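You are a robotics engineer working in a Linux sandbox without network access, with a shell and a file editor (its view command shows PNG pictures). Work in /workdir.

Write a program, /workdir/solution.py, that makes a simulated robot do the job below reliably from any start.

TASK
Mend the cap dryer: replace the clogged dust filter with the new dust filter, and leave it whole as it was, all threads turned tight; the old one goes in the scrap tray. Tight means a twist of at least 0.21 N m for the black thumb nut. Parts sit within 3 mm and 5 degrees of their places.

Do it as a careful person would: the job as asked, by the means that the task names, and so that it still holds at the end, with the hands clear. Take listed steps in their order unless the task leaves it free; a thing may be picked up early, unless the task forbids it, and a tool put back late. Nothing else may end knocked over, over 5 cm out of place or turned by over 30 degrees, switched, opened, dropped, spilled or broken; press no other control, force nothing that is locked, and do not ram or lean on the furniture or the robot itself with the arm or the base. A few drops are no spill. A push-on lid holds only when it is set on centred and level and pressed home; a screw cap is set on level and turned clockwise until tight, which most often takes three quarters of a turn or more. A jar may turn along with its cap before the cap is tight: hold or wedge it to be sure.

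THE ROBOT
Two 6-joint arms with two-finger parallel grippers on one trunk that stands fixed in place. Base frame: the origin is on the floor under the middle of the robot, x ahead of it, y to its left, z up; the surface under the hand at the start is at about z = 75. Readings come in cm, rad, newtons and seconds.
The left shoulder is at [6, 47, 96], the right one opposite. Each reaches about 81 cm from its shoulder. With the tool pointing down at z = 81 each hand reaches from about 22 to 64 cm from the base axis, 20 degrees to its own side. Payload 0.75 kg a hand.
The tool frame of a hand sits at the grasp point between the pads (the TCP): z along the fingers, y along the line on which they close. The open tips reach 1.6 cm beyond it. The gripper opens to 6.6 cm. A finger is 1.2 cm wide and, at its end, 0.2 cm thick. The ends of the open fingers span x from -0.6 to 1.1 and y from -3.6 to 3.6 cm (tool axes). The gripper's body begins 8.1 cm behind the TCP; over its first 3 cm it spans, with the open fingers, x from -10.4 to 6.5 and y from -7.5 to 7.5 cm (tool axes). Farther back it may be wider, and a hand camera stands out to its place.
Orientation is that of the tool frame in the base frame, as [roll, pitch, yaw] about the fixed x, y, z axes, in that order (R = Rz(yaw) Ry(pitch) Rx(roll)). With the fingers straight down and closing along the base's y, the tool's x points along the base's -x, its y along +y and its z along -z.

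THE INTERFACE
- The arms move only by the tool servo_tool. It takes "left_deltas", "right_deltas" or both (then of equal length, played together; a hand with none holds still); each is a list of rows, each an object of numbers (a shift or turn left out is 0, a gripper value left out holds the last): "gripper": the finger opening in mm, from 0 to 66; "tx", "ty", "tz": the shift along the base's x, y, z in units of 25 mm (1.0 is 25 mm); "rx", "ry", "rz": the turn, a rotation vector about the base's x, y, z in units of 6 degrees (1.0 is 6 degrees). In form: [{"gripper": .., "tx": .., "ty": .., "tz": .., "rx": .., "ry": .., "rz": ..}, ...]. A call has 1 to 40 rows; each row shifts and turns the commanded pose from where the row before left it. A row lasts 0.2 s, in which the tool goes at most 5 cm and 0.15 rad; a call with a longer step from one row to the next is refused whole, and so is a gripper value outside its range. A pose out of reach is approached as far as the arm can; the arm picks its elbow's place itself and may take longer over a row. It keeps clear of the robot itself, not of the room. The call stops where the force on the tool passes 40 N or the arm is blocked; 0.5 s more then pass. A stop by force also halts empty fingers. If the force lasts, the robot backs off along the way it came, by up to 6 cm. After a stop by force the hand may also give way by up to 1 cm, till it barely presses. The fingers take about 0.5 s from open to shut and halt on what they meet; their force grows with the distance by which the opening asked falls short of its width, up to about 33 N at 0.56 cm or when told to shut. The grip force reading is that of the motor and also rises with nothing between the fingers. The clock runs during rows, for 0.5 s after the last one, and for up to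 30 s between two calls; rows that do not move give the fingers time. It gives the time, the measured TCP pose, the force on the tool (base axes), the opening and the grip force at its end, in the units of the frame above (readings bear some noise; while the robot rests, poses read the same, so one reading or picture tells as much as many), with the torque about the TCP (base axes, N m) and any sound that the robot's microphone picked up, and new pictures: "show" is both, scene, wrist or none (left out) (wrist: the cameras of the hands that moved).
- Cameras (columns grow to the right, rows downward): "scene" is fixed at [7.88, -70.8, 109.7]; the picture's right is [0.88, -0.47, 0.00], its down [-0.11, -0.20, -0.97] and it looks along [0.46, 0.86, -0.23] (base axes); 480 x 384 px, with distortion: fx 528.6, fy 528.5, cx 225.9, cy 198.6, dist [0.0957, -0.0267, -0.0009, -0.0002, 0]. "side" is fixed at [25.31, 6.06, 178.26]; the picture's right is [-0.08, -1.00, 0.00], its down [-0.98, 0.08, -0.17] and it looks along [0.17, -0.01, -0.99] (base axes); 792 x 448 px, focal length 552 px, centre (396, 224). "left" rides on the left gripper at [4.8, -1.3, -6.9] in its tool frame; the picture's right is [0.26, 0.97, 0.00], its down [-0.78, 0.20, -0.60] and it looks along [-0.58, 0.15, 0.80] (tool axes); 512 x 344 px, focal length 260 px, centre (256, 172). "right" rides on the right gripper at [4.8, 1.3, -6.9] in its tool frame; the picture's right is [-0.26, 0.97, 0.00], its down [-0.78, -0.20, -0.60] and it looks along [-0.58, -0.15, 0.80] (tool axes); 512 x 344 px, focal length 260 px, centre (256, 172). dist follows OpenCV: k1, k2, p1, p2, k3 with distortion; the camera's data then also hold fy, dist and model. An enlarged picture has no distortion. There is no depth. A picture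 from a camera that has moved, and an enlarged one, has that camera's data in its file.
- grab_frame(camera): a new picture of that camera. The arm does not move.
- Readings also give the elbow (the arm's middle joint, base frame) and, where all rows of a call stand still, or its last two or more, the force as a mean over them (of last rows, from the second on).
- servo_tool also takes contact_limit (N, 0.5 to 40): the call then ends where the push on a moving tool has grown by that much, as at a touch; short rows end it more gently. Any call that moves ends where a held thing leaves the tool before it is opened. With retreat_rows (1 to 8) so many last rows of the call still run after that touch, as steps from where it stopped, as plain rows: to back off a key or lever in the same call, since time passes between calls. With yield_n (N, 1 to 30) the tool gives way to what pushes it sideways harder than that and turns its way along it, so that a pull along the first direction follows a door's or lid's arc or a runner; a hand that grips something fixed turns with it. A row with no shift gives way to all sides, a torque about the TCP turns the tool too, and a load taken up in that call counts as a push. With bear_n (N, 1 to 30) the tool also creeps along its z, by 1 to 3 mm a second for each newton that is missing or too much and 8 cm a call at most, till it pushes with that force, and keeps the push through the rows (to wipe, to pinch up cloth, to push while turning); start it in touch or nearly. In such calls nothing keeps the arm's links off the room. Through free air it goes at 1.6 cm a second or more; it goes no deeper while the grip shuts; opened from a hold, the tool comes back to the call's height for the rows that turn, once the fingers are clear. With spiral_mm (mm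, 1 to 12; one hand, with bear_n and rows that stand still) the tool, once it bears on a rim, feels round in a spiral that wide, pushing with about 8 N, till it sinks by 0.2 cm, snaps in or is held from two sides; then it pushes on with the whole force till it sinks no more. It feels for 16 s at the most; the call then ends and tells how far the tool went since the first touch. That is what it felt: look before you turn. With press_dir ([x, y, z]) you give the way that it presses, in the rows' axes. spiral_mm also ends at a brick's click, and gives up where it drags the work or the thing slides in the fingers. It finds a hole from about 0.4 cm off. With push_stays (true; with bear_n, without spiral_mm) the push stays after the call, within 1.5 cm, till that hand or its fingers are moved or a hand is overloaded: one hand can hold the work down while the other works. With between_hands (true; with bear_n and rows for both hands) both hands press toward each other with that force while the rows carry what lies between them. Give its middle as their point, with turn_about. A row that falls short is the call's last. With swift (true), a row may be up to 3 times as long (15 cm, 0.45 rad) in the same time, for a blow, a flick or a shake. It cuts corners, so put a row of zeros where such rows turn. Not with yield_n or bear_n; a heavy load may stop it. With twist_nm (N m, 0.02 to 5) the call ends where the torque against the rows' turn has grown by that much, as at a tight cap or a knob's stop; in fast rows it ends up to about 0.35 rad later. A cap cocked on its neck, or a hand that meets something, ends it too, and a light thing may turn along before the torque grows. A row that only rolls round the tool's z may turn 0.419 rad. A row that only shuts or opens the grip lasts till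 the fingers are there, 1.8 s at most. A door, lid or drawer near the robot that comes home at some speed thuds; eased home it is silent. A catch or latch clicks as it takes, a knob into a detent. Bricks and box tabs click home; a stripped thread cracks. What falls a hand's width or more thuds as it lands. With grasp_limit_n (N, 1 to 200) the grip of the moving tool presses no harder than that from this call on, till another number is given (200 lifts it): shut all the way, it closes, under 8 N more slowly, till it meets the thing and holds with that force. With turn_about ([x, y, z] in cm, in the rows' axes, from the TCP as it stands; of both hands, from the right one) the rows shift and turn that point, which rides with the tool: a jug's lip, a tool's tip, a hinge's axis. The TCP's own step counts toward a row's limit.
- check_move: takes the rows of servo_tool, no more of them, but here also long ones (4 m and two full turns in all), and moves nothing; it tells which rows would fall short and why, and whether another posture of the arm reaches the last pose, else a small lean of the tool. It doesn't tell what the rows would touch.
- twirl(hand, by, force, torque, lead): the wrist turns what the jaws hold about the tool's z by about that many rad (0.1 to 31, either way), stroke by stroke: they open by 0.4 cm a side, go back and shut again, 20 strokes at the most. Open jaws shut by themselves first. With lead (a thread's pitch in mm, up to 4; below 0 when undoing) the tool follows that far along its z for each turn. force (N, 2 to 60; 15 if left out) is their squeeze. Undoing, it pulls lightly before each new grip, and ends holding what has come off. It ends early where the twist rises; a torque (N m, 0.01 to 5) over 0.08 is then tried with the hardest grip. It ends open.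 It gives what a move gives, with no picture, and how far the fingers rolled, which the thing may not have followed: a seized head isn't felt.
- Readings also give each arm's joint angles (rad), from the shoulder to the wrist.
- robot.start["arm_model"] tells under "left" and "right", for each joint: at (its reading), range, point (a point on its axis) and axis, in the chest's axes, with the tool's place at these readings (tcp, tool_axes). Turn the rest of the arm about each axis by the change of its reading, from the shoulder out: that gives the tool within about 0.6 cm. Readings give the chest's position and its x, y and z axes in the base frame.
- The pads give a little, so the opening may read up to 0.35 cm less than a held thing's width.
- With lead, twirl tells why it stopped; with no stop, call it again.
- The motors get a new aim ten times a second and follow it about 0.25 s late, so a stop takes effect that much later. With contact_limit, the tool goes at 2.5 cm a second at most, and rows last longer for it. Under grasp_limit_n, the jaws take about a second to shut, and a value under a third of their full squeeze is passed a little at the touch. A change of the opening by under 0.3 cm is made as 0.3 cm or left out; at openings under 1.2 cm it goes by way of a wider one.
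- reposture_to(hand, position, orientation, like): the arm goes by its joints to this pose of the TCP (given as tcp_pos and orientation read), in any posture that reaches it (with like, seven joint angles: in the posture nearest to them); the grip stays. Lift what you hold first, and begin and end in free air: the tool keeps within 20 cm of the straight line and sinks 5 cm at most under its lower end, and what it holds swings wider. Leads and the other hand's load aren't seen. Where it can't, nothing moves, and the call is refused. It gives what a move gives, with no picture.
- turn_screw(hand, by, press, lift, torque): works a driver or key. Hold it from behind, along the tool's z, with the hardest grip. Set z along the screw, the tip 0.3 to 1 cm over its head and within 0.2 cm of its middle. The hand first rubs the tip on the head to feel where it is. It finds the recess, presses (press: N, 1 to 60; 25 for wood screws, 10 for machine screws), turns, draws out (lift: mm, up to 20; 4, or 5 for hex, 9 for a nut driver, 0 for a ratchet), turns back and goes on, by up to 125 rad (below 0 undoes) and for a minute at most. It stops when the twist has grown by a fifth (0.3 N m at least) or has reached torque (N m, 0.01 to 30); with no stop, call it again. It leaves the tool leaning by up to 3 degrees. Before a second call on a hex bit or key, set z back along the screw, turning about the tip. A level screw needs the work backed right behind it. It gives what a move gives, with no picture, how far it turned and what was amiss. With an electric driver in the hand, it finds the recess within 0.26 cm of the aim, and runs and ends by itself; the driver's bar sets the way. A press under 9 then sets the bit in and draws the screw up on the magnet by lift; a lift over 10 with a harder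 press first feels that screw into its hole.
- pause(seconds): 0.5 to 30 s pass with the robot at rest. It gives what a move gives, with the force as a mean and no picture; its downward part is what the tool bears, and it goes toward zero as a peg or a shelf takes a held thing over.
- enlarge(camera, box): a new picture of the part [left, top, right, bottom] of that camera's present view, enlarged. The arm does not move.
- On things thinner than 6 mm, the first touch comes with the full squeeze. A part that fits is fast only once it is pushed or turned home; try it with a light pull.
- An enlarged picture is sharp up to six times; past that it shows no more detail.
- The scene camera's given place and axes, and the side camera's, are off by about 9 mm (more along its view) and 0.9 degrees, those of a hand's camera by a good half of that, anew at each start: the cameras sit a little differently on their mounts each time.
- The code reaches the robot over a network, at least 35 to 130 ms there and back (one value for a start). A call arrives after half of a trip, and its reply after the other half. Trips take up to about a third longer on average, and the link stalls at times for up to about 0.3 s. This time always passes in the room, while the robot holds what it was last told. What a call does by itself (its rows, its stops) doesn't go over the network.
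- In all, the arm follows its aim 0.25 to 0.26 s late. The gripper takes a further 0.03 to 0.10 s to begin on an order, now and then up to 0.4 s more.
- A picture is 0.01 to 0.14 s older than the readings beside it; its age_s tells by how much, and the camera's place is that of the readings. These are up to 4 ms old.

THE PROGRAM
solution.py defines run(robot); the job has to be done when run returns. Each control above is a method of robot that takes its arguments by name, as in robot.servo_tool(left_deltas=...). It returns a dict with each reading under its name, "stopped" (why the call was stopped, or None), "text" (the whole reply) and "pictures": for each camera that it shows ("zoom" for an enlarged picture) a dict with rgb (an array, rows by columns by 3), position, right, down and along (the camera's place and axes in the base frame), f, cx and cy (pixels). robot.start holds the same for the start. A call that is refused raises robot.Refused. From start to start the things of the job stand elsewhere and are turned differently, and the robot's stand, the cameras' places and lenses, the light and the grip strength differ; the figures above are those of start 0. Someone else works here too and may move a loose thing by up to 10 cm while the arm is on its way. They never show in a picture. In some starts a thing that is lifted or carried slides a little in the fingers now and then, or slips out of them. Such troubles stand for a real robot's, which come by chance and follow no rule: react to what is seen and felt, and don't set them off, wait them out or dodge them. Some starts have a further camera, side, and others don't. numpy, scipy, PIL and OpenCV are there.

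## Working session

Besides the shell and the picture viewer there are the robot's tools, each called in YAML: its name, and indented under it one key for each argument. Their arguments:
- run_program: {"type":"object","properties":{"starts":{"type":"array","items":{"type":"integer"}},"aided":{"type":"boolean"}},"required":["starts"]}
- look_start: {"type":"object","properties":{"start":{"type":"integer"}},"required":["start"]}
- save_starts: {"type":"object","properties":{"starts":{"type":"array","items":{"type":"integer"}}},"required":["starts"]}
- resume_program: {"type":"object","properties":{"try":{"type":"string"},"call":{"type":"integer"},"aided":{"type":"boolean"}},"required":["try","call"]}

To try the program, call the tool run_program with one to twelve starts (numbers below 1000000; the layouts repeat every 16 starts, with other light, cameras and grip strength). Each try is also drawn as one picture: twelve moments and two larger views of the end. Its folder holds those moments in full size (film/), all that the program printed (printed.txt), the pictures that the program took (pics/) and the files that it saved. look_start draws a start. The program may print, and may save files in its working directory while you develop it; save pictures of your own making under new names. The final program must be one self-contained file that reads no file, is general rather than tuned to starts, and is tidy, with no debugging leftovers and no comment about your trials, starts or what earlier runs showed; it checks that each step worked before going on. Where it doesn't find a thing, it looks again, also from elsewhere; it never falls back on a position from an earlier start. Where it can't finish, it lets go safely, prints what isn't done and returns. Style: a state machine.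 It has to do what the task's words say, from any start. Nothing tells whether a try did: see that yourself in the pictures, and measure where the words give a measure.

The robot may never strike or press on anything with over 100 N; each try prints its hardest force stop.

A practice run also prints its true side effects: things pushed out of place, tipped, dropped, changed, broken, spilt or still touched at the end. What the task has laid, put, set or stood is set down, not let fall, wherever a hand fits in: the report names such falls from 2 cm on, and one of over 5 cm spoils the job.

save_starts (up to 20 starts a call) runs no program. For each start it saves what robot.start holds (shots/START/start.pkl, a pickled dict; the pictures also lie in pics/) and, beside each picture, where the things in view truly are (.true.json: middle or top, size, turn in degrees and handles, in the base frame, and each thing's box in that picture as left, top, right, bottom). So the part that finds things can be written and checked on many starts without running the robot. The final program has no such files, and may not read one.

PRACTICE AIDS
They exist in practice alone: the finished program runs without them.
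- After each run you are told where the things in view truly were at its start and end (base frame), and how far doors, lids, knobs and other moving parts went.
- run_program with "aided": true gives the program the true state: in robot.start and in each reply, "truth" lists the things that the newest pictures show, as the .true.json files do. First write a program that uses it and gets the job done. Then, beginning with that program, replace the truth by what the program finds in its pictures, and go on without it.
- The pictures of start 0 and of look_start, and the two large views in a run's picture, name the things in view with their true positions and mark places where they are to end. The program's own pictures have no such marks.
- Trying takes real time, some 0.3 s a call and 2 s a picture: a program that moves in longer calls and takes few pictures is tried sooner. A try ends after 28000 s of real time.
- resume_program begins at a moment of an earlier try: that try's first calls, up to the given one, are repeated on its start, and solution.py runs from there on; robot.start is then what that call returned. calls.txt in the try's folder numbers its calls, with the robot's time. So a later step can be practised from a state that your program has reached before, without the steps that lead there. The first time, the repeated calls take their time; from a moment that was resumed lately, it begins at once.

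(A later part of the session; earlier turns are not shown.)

```bash
cd /workdir; wc -l src/*.py; cat src/a_math.py src/b_solids.py src/c_vision.py
```

```text
  106 src/a_math.py
  165 src/b_solids.py
  231 src/c_vision.py
   76 src/d_hand.py
   66 src/e_chain.py
  142 src/f_arm.py
   72 src/g_belief.py
  130 src/h_parts.py
  235 src/i_plan.py
  509 src/j_job.py
 1732 total
"""Mend the cap dryer: strip it, scrap the clogged dust filter, fit the new one and build it up again.

Lengths are in cm and angles in rad. Everything is found by fitting models of the parts to the edges in the
hand cameras' pictures; the same pictures correct the arms' joint readings. The job runs as a state machine.
"""
import enum
import math

import cv2
import numpy as np
from numpy.linalg import inv
from scipy.spatial.transform import Rotation


class Trouble(Exception):
    """A step can't go on as it is."""


# ---------------------------------------------------------------- poses

UP = np.array([0.0, 0.0, 1.0])
STILL = np.zeros(6)


def shift(x=0.0, y=0.0, z=0.0):
    """The pose, or array of poses, that shifts by x, y and z."""
    offset = np.stack(np.broadcast_arrays(x, y, z), axis=-1)
    T = np.zeros(offset.shape[:-1] + (4, 4)) + np.eye(4)
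    T[..., :3, 3] = offset
    return T


def spin(axis, angle):
    """The pose, or array of poses, that turns about the axis "x", "y" or "z"."""
    k = "xyz".index(axis)
    i, j = (k + 1) % 3, (k + 2) % 3
    T = np.zeros(np.shape(angle) + (4, 4)) + np.eye(4)
    T[..., i, i] = T[..., j, j] = np.cos(angle)
    T[..., j, i], T[..., i, j] = np.sin(angle), -np.sin(angle)
    return T


def pose(position, rotation):
    T = shift(*position)
    T[:3, :3] = rotation
    return T


def upright(x, y, z, yaw=0.0):
    return shift(x, y, z) @ spin("z", yaw)


def apply(T, points):
    points = np.asarray(points, float)
    if points.ndim == 1:
        return T[..., :3, :3] @ points + T[..., :3, 3]
    return points @ np.swapaxes(T[..., :3, :3], -1, -2) + T[..., None, :3, 3]


def nudged(T, twist):
    """T shifted by twist[:3] and turned about its own origin by twist[3:], both in the outer axes."""
    return pose(T[:3, 3] + twist[:3], cv2.Rodrigues(np.array(twist[3:], float))[0] @ T[:3, :3])


def twist_between(A, B):
    return np.r_[B[:3, 3] - A[:3, 3], Rotation.from_matrix(B[:3, :3] @ A[:3, :3].T).as_rotvec()]


def yaw_of(T):
    return np.arctan2(T[..., 1, 0], T[..., 0, 0])


def tilt_of(T):
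    return math.acos(min(1.0, max(-1.0, T[2, 2])))


def wrap(angle, period=2 * math.pi):
    return (angle + period / 2) % period - period / 2


def norm(v):
    return float(np.linalg.norm(v))


def unit(v):
    return v / np.maximum(np.linalg.norm(v, axis=-1, keepdims=True), 1e-9)


def skew(v):
    return np.array([[0, -v[2], v[1]], [v[2], 0, -v[0]], [-v[1], v[0], 0]])


def around(count):
    return 2 * math.pi * np.arange(count) / count


def grid(*axes):
    return np.stack(np.meshgrid(*axes, indexing="ij"), axis=-1).reshape(-1, len(axes))


def span(low, high, step):
    return np.linspace(low, high, math.ceil((high - low) / step) + 1)


def spread_of(*sigmas):
    return np.diag(np.array(sigmas, float) ** 2)
# ---------------------------------------------------------------- solids: their outlines, what they hide, how near they are


def line_samples(a, b, outward, step):
    """Rows of point, tangent and outward direction along a straight edge."""
    a, b = np.asarray(a, float), np.asarray(b, float)
    n = max(1, int(norm(b - a) / step))
    points = a + ((np.arange(n) + 0.5) / n)[:, None] * (b - a)
    return np.hstack([points, np.tile(np.r_[unit(b - a), outward], (n, 1))])


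def stack(rows):
    return np.vstack(rows) if rows else np.zeros((0, 9))


def carried(T, rows):
    return np.c_[apply(T, rows[:, :3]), rows[:, 3:6] @ T[:3, :3].T, rows[:, 6:] @ T[:3, :3].T]


def crosses_planes(normals, offsets, eye, points):
    """Whether the sight lines to the points pass through the convex region normals . x <= offsets."""
    room = offsets - normals @ eye
    rate = (points - eye) @ normals.T
    rate = np.where(np.abs(rate) < 1e-9, 1e-9, rate)
    reach = room / rate
    enter = np.where(rate < 0, reach, 0.0).max(axis=1)
    leave = np.where(rate > 0, reach, 1.0).min(axis=1)
    return np.maximum(enter, 0.0) < np.minimum(leave, 1.0)


def corner_distance(*beyond):
    """The signed distance from a solid, given how far a point lies beyond each pair of its faces."""
    return np.sqrt(sum(np.maximum(b, 0) ** 2 for b in beyond)) + np.minimum(np.maximum.reduce(beyond), 0)


class Convex:
    """A convex region that only hides things."""

    def __init__(self, planes):
        planes = np.array(planes, float)
        self.normals, self.offsets = planes[:, :3], planes[:, 3]

    def hides(self, eye, points, grow):
        return crosses_planes(self.normals, self.offsets + grow, eye, points)


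class Box:
    """An upright box with rounded edges; with top_only, just the edges of its top show."""

    def __init__(self, half_x, half_y, bottom, top, radius=0.0, x=0.0, y=0.0, top_only=False):
        self.middle = np.array([x, y, (bottom + top) / 2])
        self.half = np.array([half_x, half_y, (top - bottom) / 2])
        self.radius, self.top_only = radius, top_only

    def outline(self, eye, step):
        eye, core, rows, axes = eye - self.middle, self.half - self.radius, [], np.eye(3)
        for k, i, j in ((0, 1, 2), (1, 0, 2), (2, 0, 1)):
            for si, sj in ((-1, -1), (-1, 1), (1, -1), (1, 1)):
                if self.top_only and (k == 2 or sj < 0):
                    continue
                corner = self.middle + si * core[i] * axes[i] + sj * core[j] * axes[j]
                for a in self.grazing_angles(si * eye[i] - core[i], sj * eye[j] - core[j]):
                    out = si * math.cos(a) * axes[i] + sj * math.sin(a) * axes[j]
                    at = corner + self.radius * out
                    rows.append(line_samples(at - core[k] * axes[k], at + core[k] * axes[k], out, step))
        return stack(rows)

    def grazing_angles(self, u, v):
        """Where round an edge the sight lines from (u, v) graze it."""
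        if not self.radius:
            return [0.0] if v > 0 else [math.pi / 2] if u > 0 else []
        half = math.acos(min(1.0, self.radius / math.hypot(u, v)))
        return [a for a in (wrap(math.atan2(v, u) + s * half) for s in (-1, 1)) if 0 <= a <= math.pi / 2]

    def hides(self, eye, points, grow):
        half = self.half - 0.3 * self.radius + grow
        return crosses_planes(np.vstack([np.eye(3), -np.eye(3)]), np.r_[half, half],
                              eye - self.middle, points - self.middle)

    def distance(self, points):
        return corner_distance(*(np.abs(points[..., k] - self.middle[k]) - self.half[k] for k in range(3)))

    def skin(self):
        points = grid(*(span(-h, h, step) for h, step in zip(self.half, (1.7, 1.7, 3.0))))
        return self.middle + points[(np.abs(points) > self.half - 1e-6).any(axis=1)]


class Ring:
    """A level circle that hides nothing; with near_only, just its near half shows."""

    def __init__(self, radius, z, x=0.0, near_only=False):
        self.radius, self.middle, self.near_only = radius, np.array([x, 0.0, z]), near_only

    def outline(self, eye, step):
        a = around(max(16, int(2 * math.pi * self.radius / step)))
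        out = np.c_[np.cos(a), np.sin(a), 0 * a]
        rows = np.c_[self.middle + self.radius * out, np.cross(UP, out), out]
        return rows[out @ (eye - self.middle) >= self.radius] if self.near_only else rows

    def hides(self, eye, points, grow):
        return np.zeros(len(points), bool)


class Cylinder:
    """An upright cylinder; drawn names its edges that show: t(op), s(ides), b(ottom)."""

    def __init__(self, radius, bottom, top, x=0.0, drawn="tsb"):
        self.radius, self.bottom, self.top, self.x, self.drawn = radius, bottom, top, x, drawn

    def outline(self, eye, step):
        rows = [Ring(self.radius, z, self.x, key == "b").outline(eye, step)
                for key, z in (("t", self.top), ("b", self.bottom)) if key in self.drawn]
        away = math.hypot(eye[0] - self.x, eye[1])
        if "s" in self.drawn and away > 1.1 * self.radius:
            for side in (-1, 1):
                a = math.atan2(eye[1], eye[0] - self.x) + side * math.acos(self.radius / away)
                out = np.array([math.cos(a), math.sin(a), 0.0])
                foot = self.radius * out + (self.x, 0, 0)
                rows.append(line_samples(foot + self.bottom * UP, foot + self.top * UP, out, step))
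        return stack(rows)

    def hides(self, eye, points, grow):
        start, way = eye - (self.x, 0, 0), points - eye
        a = np.maximum((way[:, :2] ** 2).sum(axis=1), 1e-9)
        b = way[:, :2] @ start[:2]
        gap = b * b - a * (start[:2] @ start[:2] - (self.radius + grow) ** 2)
        root = np.sqrt(np.maximum(gap, 0))
        rise = np.where(np.abs(way[:, 2]) < 1e-9, 1e-9, way[:, 2])
        s0, s1 = (self.bottom - grow - start[2]) / rise, (self.top + grow - start[2]) / rise
        enter = np.maximum.reduce([(-b - root) / a, np.minimum(s0, s1), np.zeros(len(a))])
        leave = np.minimum.reduce([(-b + root) / a, np.maximum(s0, s1), np.ones(len(a))])
        return (gap > 0) & (enter < leave)

    def distance(self, points):
        return corner_distance(np.hypot(points[..., 0] - self.x, points[..., 1]) - self.radius,
                               np.abs(points[..., 2] - (self.top + self.bottom) / 2) - (self.top - self.bottom) / 2)

    def skin(self):
        a, z = grid(around(max(8, int(4 * self.radius))), span(self.bottom, self.top, 4.0)).T
        return np.c_[self.x + self.radius * np.cos(a), self.radius * np.sin(a), z]


class Placed:
    """Solids at a pose, which together are a solid again."""

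    def __init__(self, solids, T):
        self.solids, self.T, self.back = solids, T, inv(T)

    def outline(self, eye, step):
        return carried(self.T, stack([solid.outline(apply(self.back, eye), step) for solid in self.solids]))

    def hides(self, eye, points, grow):
        return hidden(self.solids, apply(self.back, eye), apply(self.back, points), grow)

    def distance(self, points):
        points = apply(self.back, points)
        return np.minimum.reduce([solid.distance(points) for solid in self.solids])


def hidden(solids, eye, points, grow):
    """Which points lie behind any of the solids."""
    mask = np.zeros(len(points), bool)
    for solid in solids:
        mask |= solid.hides(eye, points, grow)
    return mask
# ---------------------------------------------------------------- pictures, and fitting solids to their edges


class Camera:
    """A camera at the pose T (right, down, along), with the solids that screen its view."""

    def __init__(self, picture, T, screens=()):
        self.f, self.centre = float(picture["f"]), np.array([picture["cx"], picture["cy"]], float)
        self.size = np.array(picture["rgb"].shape[1::-1], float)
        self.T, self.screens = T, list(screens)

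    @property
    def eye(self):
        return self.T[:3, 3]

    def project(self, points):
        local = (np.asarray(points, float) - self.eye) @ self.T[:3, :3]
        depth = np.maximum(local[..., 2:], 0.05)
        return self.f * local[..., :2] / depth + self.centre, depth[..., 0]

    def rays(self, pixels):
        pixels = np.asarray(pixels, float)
        local = np.concatenate([(pixels - self.centre) / self.f, np.ones(pixels.shape[:-1] + (1,))], axis=-1)
        return local @ self.T[:3, :3].T

    def on_level(self, pixels, z):
        rays = self.rays(pixels)
        return self.eye + rays * ((z - self.eye[2]) / np.minimum(rays[..., 2:], -1e-3))

    def inside(self, pixels):
        return ((pixels > 3) & (pixels < self.size - 3)).all(axis=-1)

    def shows(self, points, others=()):
        pixels, depth = self.project(points)
        return self.inside(pixels) & (depth > 2) & ~hidden(list(others) + self.screens, self.eye, points, 0.1)

    def silhouette(self, thing, spacing=5.0):
        """Samples of the edges that the thing turns to the camera, about so many pixels apart."""
        rows = thing.outline(self.eye, spacing * max(norm(self.eye - thing.T[:3, 3]), 8.0) / self.f)
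        return rows[~thing.hides(self.eye, rows[:, :3], -0.04)]

    def outline(self, thing, others=()):
        rows = self.silhouette(thing)
        return rows[self.shows(rows[:, :3], others)]

    def normals(self, rows):
        """Pixels of edge samples, and the edges' outward normals in the picture."""
        pixels = self.project(rows[:, :3])[0]
        along = unit(self.project(rows[:, :3] + 0.01 * rows[:, 3:6])[0] - pixels)
        across = np.c_[-along[:, 1], along[:, 0]]
        outward = self.project(rows[:, :3] + 0.01 * rows[:, 6:9])[0] - pixels
        return pixels, across * np.where((outward * across).sum(axis=1) < 0, -1, 1)[:, None]

    def slopes(self, points, normals, pivot):
        """How the points' pixels move along their normals as the points shift and turn about the pivot."""
        pixels, depth = self.project(points)
        local = np.c_[self.f * normals, -((pixels - self.centre) * normals).sum(axis=1)] / depth[:, None]
        g = local @ self.T[:3, :3].T
        return np.c_[g, np.cross(points - pivot, g)]

    def expected_spread(self, thing, spread, others=()):
        """The covariance of the thing's twist that a picture from here would leave."""
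        rows = self.outline(thing, others)
        J = self.slopes(rows[:, :3], self.normals(rows)[1], thing.T[:3, 3])
        return inv(inv(spread) + 0.1 * J.T @ J)


class View(Camera):
    """A camera with its picture: as lightness and two colour tones, and as a field of edges at twice their angle."""

    def __init__(self, picture, T, screens=()):
        super().__init__(picture, T, screens)
        self.rgb = picture["rgb"]
        r, g, b = cv2.split(np.sqrt(self.rgb.astype(np.float32) + 4))
        light = (r + g + b) / 3
        self.tones = cv2.merge([cv2.GaussianBlur(light, (0, 0), 0.7),
                                cv2.GaussianBlur(10 * (r - b) / light, (0, 0), 1.2),
                                cv2.GaussianBlur(6 * (r + b - 2 * g) / light, (0, 0), 1.2)])
        smooth = cv2.GaussianBlur(self.tones, (0, 0), 1.0)
        gx, gy = cv2.Sobel(smooth, -1, 1, 0) / 4, cv2.Sobel(smooth, -1, 0, 1) / 4
        xx, xy, yy = (gx * gx).sum(-1), (gx * gy).sum(-1), (gy * gy).sum(-1)
        self.field = np.dstack([xx - yy, 2 * xy]) / (xx + yy + 0.3 ** 2)[..., None]

    def sample(self, pixels, image=None):
        return cv2.remap(self.tones if image is None else image, (pixels - 0.5).astype(np.float32), None,
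                         cv2.INTER_LINEAR, borderMode=cv2.BORDER_REPLICATE)

    def nearest_edges(self, pixels, normals, reach, brighter_outside=False):
        """For each sample the offset of the likeliest edge within reach, and that edge's clarity (0 to 1)."""
        offsets = np.arange(-math.ceil(reach) - 1.5, math.ceil(reach) + 1.6, 0.5)
        line = pixels[:, None] + offsets[None, :, None] * normals[:, None]
        along = np.c_[-normals[:, 1], normals[:, 0]][:, None]
        left, middle, right = (self.sample(line + k * along) for k in (-1.5, 0, 1.5))
        tones = (left + middle + right) / 3
        offsets, change = offsets[3:-3], tones[:, 4:] - tones[:, :-4]
        strength = np.maximum(change[..., 0], 0) if brighter_outside else np.linalg.norm(change, axis=-1)
        before, here, after = strength[:, :-2], strength[:, 1:-1], strength[:, 2:]
        slant = 0.6 * np.linalg.norm(right - left, axis=-1)[:, 3:-3]
        clarity = np.maximum(here ** 2 - slant ** 2, 0) / (here ** 2 + slant ** 2 + 0.45 ** 2)
        merit = np.where((here >= before) & (here > after), clarity, 0) * np.exp(-(offsets / reach) ** 2)
        k, best = np.arange(len(pixels)), merit.argmax(axis=1)
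        a, b, c = before[k, best], here[k, best], after[k, best]
        found = offsets[best] + 0.25 * np.clip((a - c) / np.minimum(a - 2 * b + c, -1e-6), -2, 2)
        return found, np.where((merit[k, best] > 0) & (b > 0.2), clarity[k, best], 0.0)

    def agreement(self, points, normals):
        """How well each set of points lies on edges that have these normals."""
        pixels, (nx, ny) = self.project(points)[0], normals.T
        edges = self.sample(pixels, self.field)
        along = np.maximum(edges[..., 0] * (nx * nx - ny * ny) + edges[..., 1] * 2 * nx * ny, 0)
        return ((along - 0.2) * self.inside(pixels)).sum(axis=-1)


class Fit:
    """A fitted pose, with the share and number of edge samples that agree, and what they tell of its twist."""

    def __init__(self, T, share=0.0, count=0, information=np.zeros((6, 6))):
        self.T, self.share, self.count, self.information = T, share, count, information

    @property
    def merit(self):
        return self.count * (self.share - 0.25)

    def holds(self, share=0.45, count=20):
        return self.share >= share and self.count >= count


def fit_step(measures, reach, offset, weight, T):
    """One robust least-squares step from T, given (slopes, misses, clarity) for each view."""
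    J, miss, clarity = (np.concatenate(column) for column in zip(*measures))
    step = STILL
    for scale in (0.6, 0.4, 0.3, 0.25):
        w = clarity / (1 + ((miss - J @ step) / (scale * reach + 0.1)) ** 2) ** 2
        information = J.T @ (J * w[:, None])
        step = np.linalg.solve(information + weight, J.T @ (w * miss) + weight @ offset)
    agree = (np.abs(miss - J @ step) < 1.0) & (clarity > 0.2)
    return Fit(nudged(T, step), float(agree.mean()), int(agree.sum()), information)


def fit_edges(view, solids, start, prior, spread, others=(), reaches=(6, 4, 3, 2, 2)):
    """Fit the solids' pose to the view's edges; spread is the covariance of its twist about prior."""
    fit = Fit(start)
    for reach in reaches:
        rows = view.outline(Placed(solids, fit.T), others)
        if not len(rows):
            return Fit(fit.T)
        pixels, normals = view.normals(rows)
        measure = (view.slopes(rows[:, :3], normals, fit.T[:3, 3]), *view.nearest_edges(pixels, normals, reach))
        fit = fit_step([measure], reach, twist_between(fit.T, prior), inv(spread), fit.T)
    return fit


def sketch(view, solids, T, others):
    """Unhidden edge samples of the solids, in the picture or not, and their normals."""
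    rows = view.silhouette(Placed(solids, T), 7.0)
    rows = rows[~hidden(list(others) + view.screens, view.eye, rows[:, :3], 0.0)]
    return rows[:, :3], view.normals(rows)[1]


def scan(view, solids, guess, radius, turns=(0.0,), others=(), keep=4):
    """The poses, up to radius beside guess and turned by any of turns, whose outlines lie best on edges."""
    step = 2.5 * norm(view.eye - guess[:3, 3]) / view.f
    axis = step * np.arange(-int(radius / step), int(radius / step) + 1)
    moves = grid(axis, axis, [0.0])
    tiles = np.round(moves / 8) * 8
    score = np.zeros((len(turns), len(moves)))
    for tile in np.unique(tiles, axis=0):
        members = (tiles == tile).all(axis=1)
        for k, turn in enumerate(turns):
            points, normals = sketch(view, solids, shift(*tile) @ guess @ spin("z", turn), others)
            if len(points):
                score[k, members] = view.agreement(points + (moves[members] - tile)[:, None], normals)
    best = score.max(axis=0)
    plane = best.reshape(len(axis), -1)
    peaks = np.flatnonzero(plane >= cv2.dilate(plane, np.ones((5, 5), np.uint8)))
    return [shift(*moves[k]) @ guess @ spin("z", turns[score[:, k].argmax()])
            for k in peaks[np.argsort(-best[peaks])[:keep]]]


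def likely_poses(view, solids, guess, spread, others=(), keep=3):
    """Of many poses drawn from the spread about guess, those whose outlines lie best on edges."""
    points, normals = sketch(view, solids, guess, others)
    if not len(points):
        return []
    draws = np.random.default_rng(0).standard_normal((4000, 6)) @ np.linalg.cholesky(spread).T

    def scores(twists):
        moved = points + twists[:, None, :3] + np.cross(twists[:, None, 3:], points - guess[:3, 3])
        return view.agreement(moved, normals)

    twists = 1.3 * draws
    for scale in (0.4, 0.15):
        twists = (twists[np.argsort(-scores(twists))[:8], None] + scale * draws[:1600].reshape(8, -1, 6)).reshape(-1, 6)
    merit = scores(twists).reshape(8, -1)
    best = twists.reshape(8, -1, 6)[np.arange(8), merit.argmax(axis=1)]
    return [nudged(guess, twist) for twist in best[np.argsort(-merit.max(axis=1))[:keep]]]


def locate(view, solids, guess, spread, others=(), radius=0.0, turns=(0.0,)):
    """Fits of the solids within the spread about guess, and from a scan round it, the best first."""
    fits = [fit_edges(view, solids, start, guess, spread, others)
            for start in [guess] + likely_poses(view, solids, guess, spread, others)]
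    if radius:
        fits += [fit_edges(view, solids, start, start, spread, others)
                 for start in scan(view, solids, guess, radius, turns, others)]
    return sorted(fits, key=lambda fit: -fit.merit)


def find_patch(views, likeness, half, guess, radius, turns, others=()):
    """The level rectangle of that half size, near guess, that best covers what has the likeness (1, not -1)."""
    step, reach = 0.4, radius + 1.1 * max(half) + 4
    axis = np.arange(-reach, reach, step)
    inner, outer = (tuple(2 * round(h / step) + 1 for h in half[::-1] + rim) for rim in (0.0, 2.0))
    best = (-np.inf,)
    for turn in turns:
        frame = guess @ spin("z", turn)
        points = apply(frame, grid(axis, axis, [0.0]))
        votes, seen = np.zeros((2, len(points)))
        for view in views:
            shown = view.shows(points, others)
            pixels = view.project(points[shown])[0].astype(int)
            votes[shown] += likeness(view, view.tones[pixels[:, 1], pixels[:, 0]])
            seen += shown
        votes = (votes / np.maximum(seen, 1)).reshape(len(axis), -1)
        within, beyond = (cv2.boxFilter(votes, -1, size, normalize=False) for size in (inner, outer))
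        away = np.hypot(axis[:, None], axis)
        score = np.where(away < radius, 2 * within - beyond - away, -np.inf)
        i, j = np.unravel_index(score.argmax(), score.shape)
        if score[i, j] > best[0]:
            best = (score[i, j], frame @ shift(axis[i], axis[j]), within[i, j] / np.prod(inner))
    return best[1:]
```

```bash
cd /workdir; cat src/d_hand.py src/e_chain.py src/f_arm.py
```

```text
# ---------------------------------------------------------------- the gripper

TIP_FRAME = shift(0.27, 0.0, 1.5) @ spin("y", 0.062)   # between the finger tips, in the tool frame
PADS = apply(TIP_FRAME, (0.0, 0.0, -0.4))              # where the pads bear


def pointing_down(heading, lean):
    """The tool with its camera towards heading, leaning that way."""
    return spin("z", heading) @ spin("x", math.pi) @ spin("y", -np.asarray(lean))


def finger_edges(opening):
    """Samples of the three straight edges of each finger that stand against the background."""
    rows, y = [], opening / 2
    for s in (-1, 1):
        inner, outer = np.array([-0.273, s * 0.089, -1]), np.array([0.273, s * 0.423, -1])
        near, far = np.array([0.497, s * (y + 0.222), 0]), np.array([-0.497, s * y, 0])
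        rows += [line_samples((-0.42, s * y, 0), (0.42, s * y, 0), (0, -0.3 * s, 1), 0.1),
                 line_samples(far + 0.15 * inner, far + 3.3 * inner, (-1, -0.3 * s, 0), 0.15),
                 line_samples(near + 0.15 * outer, near + 3.3 * outer, (1, 0.5 * s, 0), 0.15)]
    return carried(TIP_FRAME, stack(rows))


def finger_screen(T, opening):
    """What the fingers hide from their camera."""
    solids, y = [], opening / 2
    for s in (-1, 1):
        solids.append(Convex([(0, 0, 1, 0), (0, 0, -1, 5.2), (1, 0, 0.273, 0.5), (-1, 0, 0.273, 0.5),
                              (0, -s, -0.089, -y), (0, s, 0.423, y + 0.23)]))
        solids.append(Convex([(0, 0, 1, -4.9), (0, 0, -1, 9), (1, 0, 0, 2.6), (-1, 0, 0, 2.4),
                              (1, 0, 1, -3.1), (0, -s, 0, -y - 0.4), (0, s, 0, y + 2.4)]))
    return Placed(solids, T @ TIP_FRAME)


def finger_points(opening):
    """Points along the fingers' corners, in the tool frame."""
    h, sx, sy, outer = grid((0, 0.7, 1.5, 2.5, 4, 5.5, 7.5), (-1, 1), (-1, 1), (0, 1)).T
    y = opening / 2 + np.where(outer, np.minimum(0.23 + 0.423 * h, 2.4), 0.089 * h)
    return apply(TIP_FRAME, np.c_[sx * (0.5 + 0.273 * h), sy * y, -h])


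def body_points(side):
    """Points on the gripper's rail, motor and camera, in the tool frame."""
    boxes = [Box(2.5, 7.5, -11.5, -8.1), Box(3.95, 2.4, -14.0, -8.3, x=-6.45),
             Box(2.1, 1.25, -10.0, -6.3, x=4.6, y=-1.45 * side)]
    return np.vstack([box.skin() for box in boxes])


def nominal_mount(side):
    along = unit(np.array([-0.577, side * 0.153, 0.802]))
    right = unit(np.cross(along, UP))
    return pose((4.77, -side * 1.26, -7.0), np.c_[right, np.cross(along, right), along])


def fit_mount(shots, nominal):
    """The camera's pose in the tool frame, fitted to the fingers in (picture, opening) pairs."""
    views = [(View(picture, nominal), finger_edges(opening)) for picture, opening in shots]
    moves = grid(*[span(-1.44, 1.44, 0.12)] * 3)
    score = -0.02 * (moves ** 2).sum(axis=1)
    for view, rows in views:
        rows, light = rows[::2], np.log(view.tones[..., 0])
        normals = view.normals(rows)[1]
        pixels = view.project(rows[None, :, :3] - moves[:, None])[0]
        contrast = view.sample(pixels + 3 * normals, light) - view.sample(pixels - 3 * normals, light)
        score += np.clip(contrast, -0.3, 0.3).mean(axis=1)
    fit, weight = Fit(shift(*moves[score.argmax()]) @ nominal), inv(spread_of(0.5, 0.5, 0.5, 0.006, 0.006, 0.006))
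    for reach in (8, 5, 3, 2, 2):
        measures = []
        for view, rows in views:
            view.T = fit.T
            rows = rows[view.shows(rows[:, :3])]
            pixels, normals = view.normals(rows)
            measures.append((-view.slopes(rows[:, :3], normals, view.eye),
                             *view.nearest_edges(pixels, normals, reach, brighter_outside=True)))
        fit = fit_step(measures, reach, twist_between(fit.T, nominal), weight, fit.T)
    return fit
# ---------------------------------------------------------------- arm kinematics

MOVING = [0, 1, 3, 4, 5, 6]   # the entries of a seven-angle reading that are joints


class Chain:
    """A turret, two links and a spherical wrist. Angles and poses may come in arrays."""

    def __init__(self, model, chest):
        at, points = np.array(model["at"], float)[MOVING], np.array(model["point"], float)[MOVING]
        self.limits = np.array(model["range"], float)[MOVING]
        self.sense = float(np.sign(model["axis"][0][2]))
        self.shoulder = points[1] + chest
        upper = points[2] - points[1]
        self.upper, self.fore, self.hand = norm(upper), norm(points[4] - points[2]), norm(model["tcp"] - points[4])
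        self.crook = math.atan2((spin("z", -self.sense * at[0])[:3, :3] @ upper)[0], upper[2]) - at[1]

    def frames(self, q):
        """The poses of the turret, the elbow, the wrist and the tool."""
        turn, lift, fold, roll, pitch, twist = np.moveaxis(q, -1, 0)
        turret = shift(*self.shoulder) @ spin("z", self.sense * turn)
        elbow = turret @ spin("y", lift + self.crook) @ shift(z=self.upper) @ spin("y", fold - self.crook)
        wrist = elbow @ shift(z=self.fore) @ spin("z", self.sense * roll) @ spin("y", pitch)
        return turret, elbow, wrist, wrist @ spin("z", self.sense * twist) @ shift(z=self.hand)

    def forward(self, q):
        return self.frames(q)[3]

    def jacobian(self, q):
        turret, elbow, wrist, tool = self.frames(q)
        axes = np.array([self.sense * UP, turret[:3, 1], turret[:3, 1],
                         self.sense * elbow[:3, 2], wrist[:3, 1], self.sense * wrist[:3, 2]])
        points = np.array([frame[:3, 3] for frame in (turret, turret, elbow, wrist, wrist, wrist)])
        return np.vstack([np.cross(axes, tool[:3, 3] - points).T, axes.T])

    def wrist_of(self, T):
        return T[..., :3, 3] - self.hand * T[..., :3, 2]

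    def solve(self, T):
        """The elbow-up joint angles for T; the arm is stretched towards a pose that is too far."""
        x, y, z = np.moveaxis(self.wrist_of(T) - self.shoulder, -1, 0)
        a, b, turn = self.upper, self.fore, np.arctan2(y, x)
        fold = np.arccos(np.clip((x * x + y * y + z * z - a * a - b * b) / (2 * a * b), -1, 1))
        lift = np.arctan2(np.hypot(x, y), z) - np.arctan2(b * np.sin(fold), a + b * np.cos(fold))
        R = spin("y", -lift - fold) @ spin("z", -turn) @ T
        return np.stack([self.sense * turn, lift - self.crook, fold + self.crook,
                         self.sense * np.arctan2(R[..., 1, 2], R[..., 0, 2]), np.arccos(np.clip(R[..., 2, 2], -1, 1)),
                         self.sense * np.arctan2(R[..., 2, 1], -R[..., 2, 0])], axis=-1)

    def strain(self, q):
        """How awkward a posture is: 0 for an easy one, infinite near a joint's end or a singularity."""
        room = np.minimum(q - self.limits[:, 0], self.limits[:, 1] - q)
        spare = np.stack([room[..., 1], room[..., 2], 2 * room[..., 4], room[..., 5], q[..., 2] - self.crook - 0.1,
                          q[..., 4] - 0.2, 1.5 - np.abs(q[..., 3])], axis=-1)
        return np.where((spare > 0.1).all(axis=-1), (8 * np.maximum(0.55 - spare, 0) ** 2).sum(axis=-1), np.inf)

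    def path(self, start, goal, step):
        """Tool poses between two postures, at most step apart; the wrist goes straight and its joints evenly."""
        A, B = self.forward(start), self.forward(goal)
        change = np.abs(goal - start)
        turn = change[3:].max() + change[0] if change[5] > 1.2 else 1.1 * norm(twist_between(A, B)[3:])
        count = max(1, math.ceil(max(norm(B[:3, 3] - A[:3, 3]) / step, turn / 0.11)))
        share = np.arange(count + 1)[:, None] / count
        poses = self.forward(start + share * (goal - start))
        poses[:, :3, 3] += self.wrist_of(A) + share * (self.wrist_of(B) - self.wrist_of(A)) - self.wrist_of(poses)
        return poses
# ---------------------------------------------------------------- one arm

FRICTION_BAND = np.array([0.002, 0.013, 0.003, 0.002, 0.002, 0.002])   # how far each joint trails its command
WIDE_OPEN = 6.6
FIRM_GRIP = 40.0


def row_of(twist, opening):
    steps = np.r_[twist[:3] / 2.5, np.degrees(twist[3:]) / 6]
    row = dict(zip(("tx", "ty", "tz", "rx", "ry", "rz"), map(float, steps)))
    if opening is not None:
        row["gripper"] = float(np.clip(10 * opening, 0, 66))
    return row


class Arm:
    """Moves the tool to true poses: the readings are corrected by the estimated joint offsets."""

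    def __init__(self, robot, name):
        self.robot, self.name, self.side = robot, name, 1 if name == "left" else -1
        self.chain = Chain(robot.start["arm_model"][name], np.array(robot.start["chest position"], float))
        self.lens, self.mount, self.calibrated = robot.start["pictures"][name], nominal_mount(self.side), False
        self.body = body_points(self.side)
        self.offsets, self.slack, self.travel = np.zeros((3, 6))
        self.q = np.array(robot.start[name + "_joint angles"], float)[MOVING]
        self.take_readings(robot.start)

    def take_readings(self, reply):
        def read(name):
            return np.array(reply[self.name + "_" + name], float)

        self.reading = pose(read("tcp_pos"), Rotation.from_euler("xyz", read("orientation")).as_matrix())
        q = read("joint angles")[MOVING]
        self.jacobian = self.chain.jacobian(q)
        q += np.clip(self.joint_step(twist_between(self.chain.forward(q), self.reading)), -0.005, 0.005)
        self.travel = self.travel + np.abs(q - self.q)
        self.q, self.opening = q, float(read("gripper_width"))
        self.force, self.twist = read("contact_force"), -float(read("moment") @ self.reading[:3, 2])

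    def joint_step(self, twist):
        return np.linalg.lstsq(self.jacobian, twist, rcond=1e-4)[0]

    @property
    def posture(self):
        return self.q + self.offsets

    @property
    def T(self):
        return self.chain.forward(self.posture)

    def miss(self, T):
        return twist_between(self.T, T)

    def play(self, twists, opening=None, **options):
        """Run rows, keeping track of how far each joint's command lies beyond it. Gives why they stopped."""
        openings = opening if isinstance(opening, list) else [opening] * len(twists)
        for k in range(0, len(twists), 40):
            part, before, command = twists[k:k + 40], self.q, self.reading
            rows = [row_of(twist, gap) for twist, gap in zip(part, openings[k:])]
            reply = self.robot.servo_tool(**{self.name + "_deltas": rows}, **options)
            self.take_readings(reply)
            if reply["stopped"]:
                self.slack = np.zeros(6)
                return reply["stopped"]
            for twist in part:
                command = nudged(command, twist)
            moved = self.q - before
            slack = self.slack + self.joint_step(twist_between(self.reading, command))
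            self.slack = np.where(np.abs(moved) > 0.03, np.sign(moved) * FRICTION_BAND,
                                  np.clip(slack, -FRICTION_BAND, FRICTION_BAND))
        return None

    def move(self, T, step=3.0, opening=None, urge=1.0, **options):
        """One move to the true pose T in rows of at most step, allowing for the joints' friction."""
        goal = self.chain.solve(T)
        if norm(twist_between(self.chain.forward(goal), T)[:3]) > 0.1:
            raise Trouble("a pose is out of the %s arm's reach" % self.name)
        change = goal - self.posture
        lead = urge * np.clip(change / 0.003, -1, 1) * FRICTION_BAND
        poses = self.chain.path(self.posture, goal, step)
        first = twist_between(poses[0], self.chain.forward(self.q + self.slack))
        last = twist_between(poses[-1], self.chain.forward(self.q + change + lead))
        poses = [nudged(P, first + (last - first) * k / (len(poses) - 1)) for k, P in enumerate(poses)]
        return self.play([twist_between(P, Q) for P, Q in zip(poses, poses[1:])], opening, **options)

    def go(self, T, step=3.0, opening=None, **options):
        stopped = self.move(T, step, opening, **options)
        if stopped:
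            raise Trouble(stopped)

    def creep(self, T):
        """A slow move that ends at a bump."""
        self.go(T, 0.5, contact_limit=20)

    def align(self, T, within, tries=6):
        for _ in range(tries):
            miss = self.miss(T)
            if norm(miss[:2]) < within and abs(miss[2]) < 0.12 and norm(miss[3:]) < 0.015:
                break
            self.go(T, 0.5)

    def press_down(self, force, **options):
        """Sink until the tool bears on something."""
        self.play([STILL] * 2, bear_n=force, press_dir=[0, 0, -1], **options)
        self.slack = np.zeros(6)

    def grip(self, opening, force=FIRM_GRIP):
        return self.play([STILL], opening, grasp_limit_n=force)

    def roll(self, angle):
        return np.r_[0, 0, 0, angle * self.reading[:3, 2]]

    def strokes(self, count, sweep, gape, force, **options):
        """Shut, roll by sweep, open and roll back, count times."""
        k = math.ceil(abs(sweep) / 0.4)
        out, back = [STILL] + [self.roll(sweep / k)] * k + [STILL], [STILL] + [self.roll(-sweep / k)] * k + [STILL]
        openings = [0.0] * len(out) + [gape] * len(back)
        return self.play((out + back) * count, openings * count, grasp_limit_n=force, **options)

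    def picture(self):
        self.play([STILL])
        return self.robot.grab_frame(camera=self.name)["pictures"][self.name]

    def camera_at(self, T, opening):
        return Camera(self.lens, T @ self.mount, [finger_screen(T, opening)])

    def look(self):
        view = View(self.picture(), None)
        self.place_view(view)
        return view

    def place_view(self, view):
        view.T, view.screens = self.T @ self.mount, [finger_screen(self.T, self.opening)]

    def calibrate(self):
        """Find how the camera sits, from the fingers at two openings."""
        shots = []
        for opening in (3.0, WIDE_OPEN):
            self.grip(opening)
            shots.append((self.picture(), self.opening))
        fit = fit_mount(shots, nominal_mount(self.side))
        self.mount, self.calibrated = fit.T, fit.holds(0.6)
```

```bash
cd /workdir; cat src/g_belief.py src/h_parts.py
```

```text
# ---------------------------------------------------------------- what is believed of the dryer's place and the arms' offsets

DRIFT = np.array([0.003, 0.004, 0.006, 0.007, 0.007, 0.012])   # of the joint offsets, over a long move


class Belief:
    """A Kalman filter over both arms' joint offsets and the dryer's x, y, z and yaw."""

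    def __init__(self, arms):
        self.arms, self.dryer = arms, None
        self.P = spread_of(*[0.02, 0.025, 0.04, 0.04, 0.04, 0.04] * 2, 3.0, 3.0, 0.2, 0.2)
        for arm in arms:   # the offsets turn the hand by degrees, but move its tips by millimetres only
            tool = shift(38, 10 * arm.side, 95) @ pointing_down(math.pi, 0.0)
            block, J = self.block(arm), arm.chain.jacobian(arm.chain.solve(tool))[:3]
            self.P[block, block] = inv(inv(self.P[block, block]) + J.T @ J / 0.4 ** 2)

    def block(self, arm):
        k = 6 * self.arms.index(arm)
        return slice(k, k + 6)

    def loosen(self, distance, turn):
        self.P[12:, 12:] += spread_of(distance, distance, 0, turn)

    def slopes(self, arm, point):
        """How a thing at point seems to shift and turn as the arm's offsets change."""
        block = self.block(arm)
        self.P[block, block] += spread_of(*DRIFT * min(norm(arm.travel), 1.0))
        arm.travel = np.zeros(6)
        carry = np.eye(6)
        carry[:3, 3:] = -skew(point - arm.T[:3, 3])
        H = np.zeros((6, 16))
        H[:, block] = -carry @ arm.jacobian
        return H

    def spread_at(self, arm, point):
        """How far off a thing at point may seem to this arm."""
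        H = self.slopes(arm, point)
        return H @ self.P @ H.T

    def prediction(self, arm):
        H = self.slopes(arm, self.dryer[:3, 3])
        H[[0, 1, 2, 5], [12, 13, 14, 15]] = 1
        return H, H @ self.P @ H.T + spread_of(0.02, 0.02, 0.02, 0.001, 0.001, 0.001)

    def sight(self, arm, view, solids, others=(), radius=0.0, turns=(0.0,)):
        """Look for the dryer up to radius from where it is expected, and take in what the view shows."""
        S = self.prediction(arm)[1]
        fit = locate(view, solids, self.dryer, S, others)[0]
        if radius:
            loose = S + spread_of(0.5, 0.5, 0.05, 0.005, 0.005, 0.04)
            other = locate(view, solids, self.dryer, loose, others, radius, turns)[0]
            if other.holds(0.45, 40) and other.merit > 1.15 * fit.merit + 3:
                fit, jump = other, twist_between(self.dryer, other.T)
                if jump @ np.linalg.solve(S, jump) > 16:
                    self.loosen(norm(jump[:2]), jump[5])
        return self.take_in(arm, view, solids, others, fit.T)

    def take_in(self, arm, view, solids, others, start):
        """Fit the dryer from start and update the belief. Gives whether the view agreed."""
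        H, S = self.prediction(arm)
        fit = fit_edges(view, solids, start, self.dryer, S, others, (3, 2))
        if not fit.holds(0.42, 18):
            return False
        change = self.P @ H.T @ np.linalg.solve(S, twist_between(self.dryer, fit.T))
        gain = fit.information @ inv(S @ fit.information + np.eye(6))
        self.P -= self.P @ H.T @ gain @ H @ self.P
        self.P = (self.P + self.P.T) / 2
        for each in self.arms:
            each.offsets = each.offsets + change[self.block(each)]
        self.dryer = nudged(self.dryer, np.r_[change[12:15], 0, 0, change[15]])
        arm.place_view(view)
        return True
# ---------------------------------------------------------------- the dryer's parts, and what stands round them

BOARD_TOP = 75.8
BOARD_HALF = np.array([17.5, 32.0])
TRAY = [Box(6.25, 6.25, 0.0, 2.5)]
TRAY_FLOOR = 0.4

STUD_X = 8.2
BASE = Box(10.5, 5.75, 0.25, 5.5, 0.7)
POST = Cylinder(0.37, 5.5, 11.5, drawn="")
STUDS = {x: Cylinder(0.3, 5.5, 7.0, x, "st") for x in (-STUD_X, STUD_X)}


class Site(enum.Enum):
    DRYER, BOARD, TRAY, HAND, ASTRAY = range(5)


class Part:
    """A part that is gripped across an upright round handle, width wide, at the height grip above its foot.

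    Coming down to its seat, its foot is free of the dryer down to clear and meets a pin or a hole at entry.
    """

    round, yaw_cost = True, 0.5

    def __init__(self, name, seat_x, seat_z):
        self.name, self.seat = name, shift(seat_x, 0.0, seat_z)
        self.site, self.pose = Site.DRYER, None

    @property
    def gape(self):
        return self.width + 1.6


class Disc(Part):
    width, entry, clear = 2.08, 11.5, 13.0

    def __init__(self, name, seat_z, thickness, inner):
        super().__init__(name, 0.0, seat_z)
        self.grip, self.top = thickness + 0.85, thickness + 1.3
        self.hull = [Cylinder(3.585, 0.0, thickness), Cylinder(1.1, thickness, self.top, drawn="ts")]
        self.solids = self.hull + [Ring(inner, thickness), Ring(0.44, self.top)]


class Hood(Part):
    round, yaw_cost = False, math.inf
    width, grip, top, entry, clear = 3.45, 11.2, 13.5, 7.2, 13.0
    hull = [Cylinder(4.17, 0.0, 7.0), Cylinder(1.8, 7.0, 12.7, drawn="sb"), Cylinder(1.55, 12.7, 13.5, drawn="t"),
            Box(9.68, 1.5, 0.0, 0.5, top_only=True)]
    solids = hull + [Ring(1.38, 13.5), Ring(0.37, 0.5, STUD_X), Ring(0.37, 0.5, -STUD_X)]


class Cage(Part):
    yaw_cost = 1.5
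    width, grip, top, entry, clear = 2.01, 6.8, 7.8, 15.2, 20.3
    hull = [Cylinder(7.7, 0.0, 2.5), Cylinder(6.3, 2.5, 4.6), Cylinder(4.2, 4.6, 5.95), Cylinder(1.03, 5.95, 7.8)]
    solids = [Ring(7.68, 0.6), Ring(7.18, 0.6), Ring(2.18, 5.95), hull[-1]]


class Nut(Part):
    yaw_cost = 0.0
    width, grip, top, entry, clear = 2.5, 1.0, 1.4, 7.2, 9.5
    hull = [Cylinder(1.37, 0.35, 1.4)]
    solids = hull + [Ring(0.33, 1.4)]
    tight_z, loose_z, thread_turns = 6.0, 6.6, 6.2

    def __init__(self, name, seat_x):
        super().__init__(name, seat_x, self.tight_z)
        self.threaded = self.tight = True

    def lies_at(self, z):
        self.seat = shift(self.seat[0, 3], 0.0, z)


class Bench:
    """Where everything is."""

    def __init__(self, belief):
        self.belief, self.board, self.tray = belief, None, None
        self.cage, self.hood = Cage("dome cage", 0.0, 13.4), Hood("air hood", 0.0, 5.5)
        self.nuts = [Nut("first thumb nut", -STUD_X), Nut("second thumb nut", STUD_X)]
        self.guard, self.charcoal = Disc("filter guard", 10.0, 0.4, 3.25), Disc("charcoal filter", 8.0, 0.7, 3.36)
        self.clogged, self.fresh = Disc("clogged dust filter", 5.5, 1.2, 3.36), Disc("new dust filter", 5.5, 1.2, 3.36)
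        self.fresh.site = None
        self.parts = [self.cage, *self.nuts, self.hood, self.guard, self.charcoal, self.clogged, self.fresh]

    @property
    def dryer(self):
        return self.belief.dryer

    def pose_of(self, part):
        return self.dryer @ part.seat if part.site is Site.DRYER else part.pose

    def lift_from(self, part, T, site):
        """How far the part has to rise from the pose T to be free."""
        if site is Site.DRYER or (site is Site.ASTRAY and T[2, 3] > BOARD_TOP + 4):
            return max(2.5, self.dryer[2, 3] + part.clear - T[2, 3])
        return 4.0 if site is Site.TRAY else 2.5

    def standing(self, but=None):
        return [part for part in self.parts if part.site not in (None, Site.HAND) and part is not but]

    def screens(self, but=None):
        """What may hide a thing from a camera."""
        return [Placed([BASE], self.dryer)] + [Placed(p.solids, self.pose_of(p)) for p in self.standing(but)]

    def dryer_model(self, but=None):
        """The solids by which the dryer is known in a picture, and the things that only hide it."""
        outer = [p for p in (self.cage, self.hood, *self.nuts) if p.site is Site.DRYER and p is not but]
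        studs = [STUDS[nut.seat[0, 3]] for nut in self.nuts if nut.site is not Site.DRYER]
        return ([BASE, *studs] + [Placed(p.solids, p.seat) for p in outer],
                [Placed(p.solids, self.pose_of(p)) for p in self.standing() if p not in outer])

    def obstacles(self, but=None, tray=True):
        things = [Placed([BASE, POST, *STUDS.values()], self.dryer)]
        things += [Placed(part.hull, self.pose_of(part)) for part in self.standing(but)]
        return things + ([Placed(TRAY, self.tray)] if tray else [])

    def room_at(self, points, but=None, tray=True):
        """The distance from each point to the nearest thing. Off the board it allows for boxes and a leaflet."""
        if self.board is None:
            return points[..., 2] - (BOARD_TOP + 23.0)
        x, y, z = np.moveaxis(apply(inv(self.board), points), -1, 0)
        beside = corner_distance(BOARD_HALF[1] + 2.0 - np.abs(y), z - 11.0)
        behind = corner_distance(BOARD_HALF[0] + 3.5 + 0.25 * z - x, z - 26.0)
        return np.minimum.reduce([z, beside, behind] + [thing.distance(points) for thing in self.obstacles(but, tray)])

    def margin_at(self, points):
        """How far each point lies within the board's edge."""
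        return (BOARD_HALF - np.abs(apply(inv(self.board), points)[..., :2])).min(axis=-1)
```

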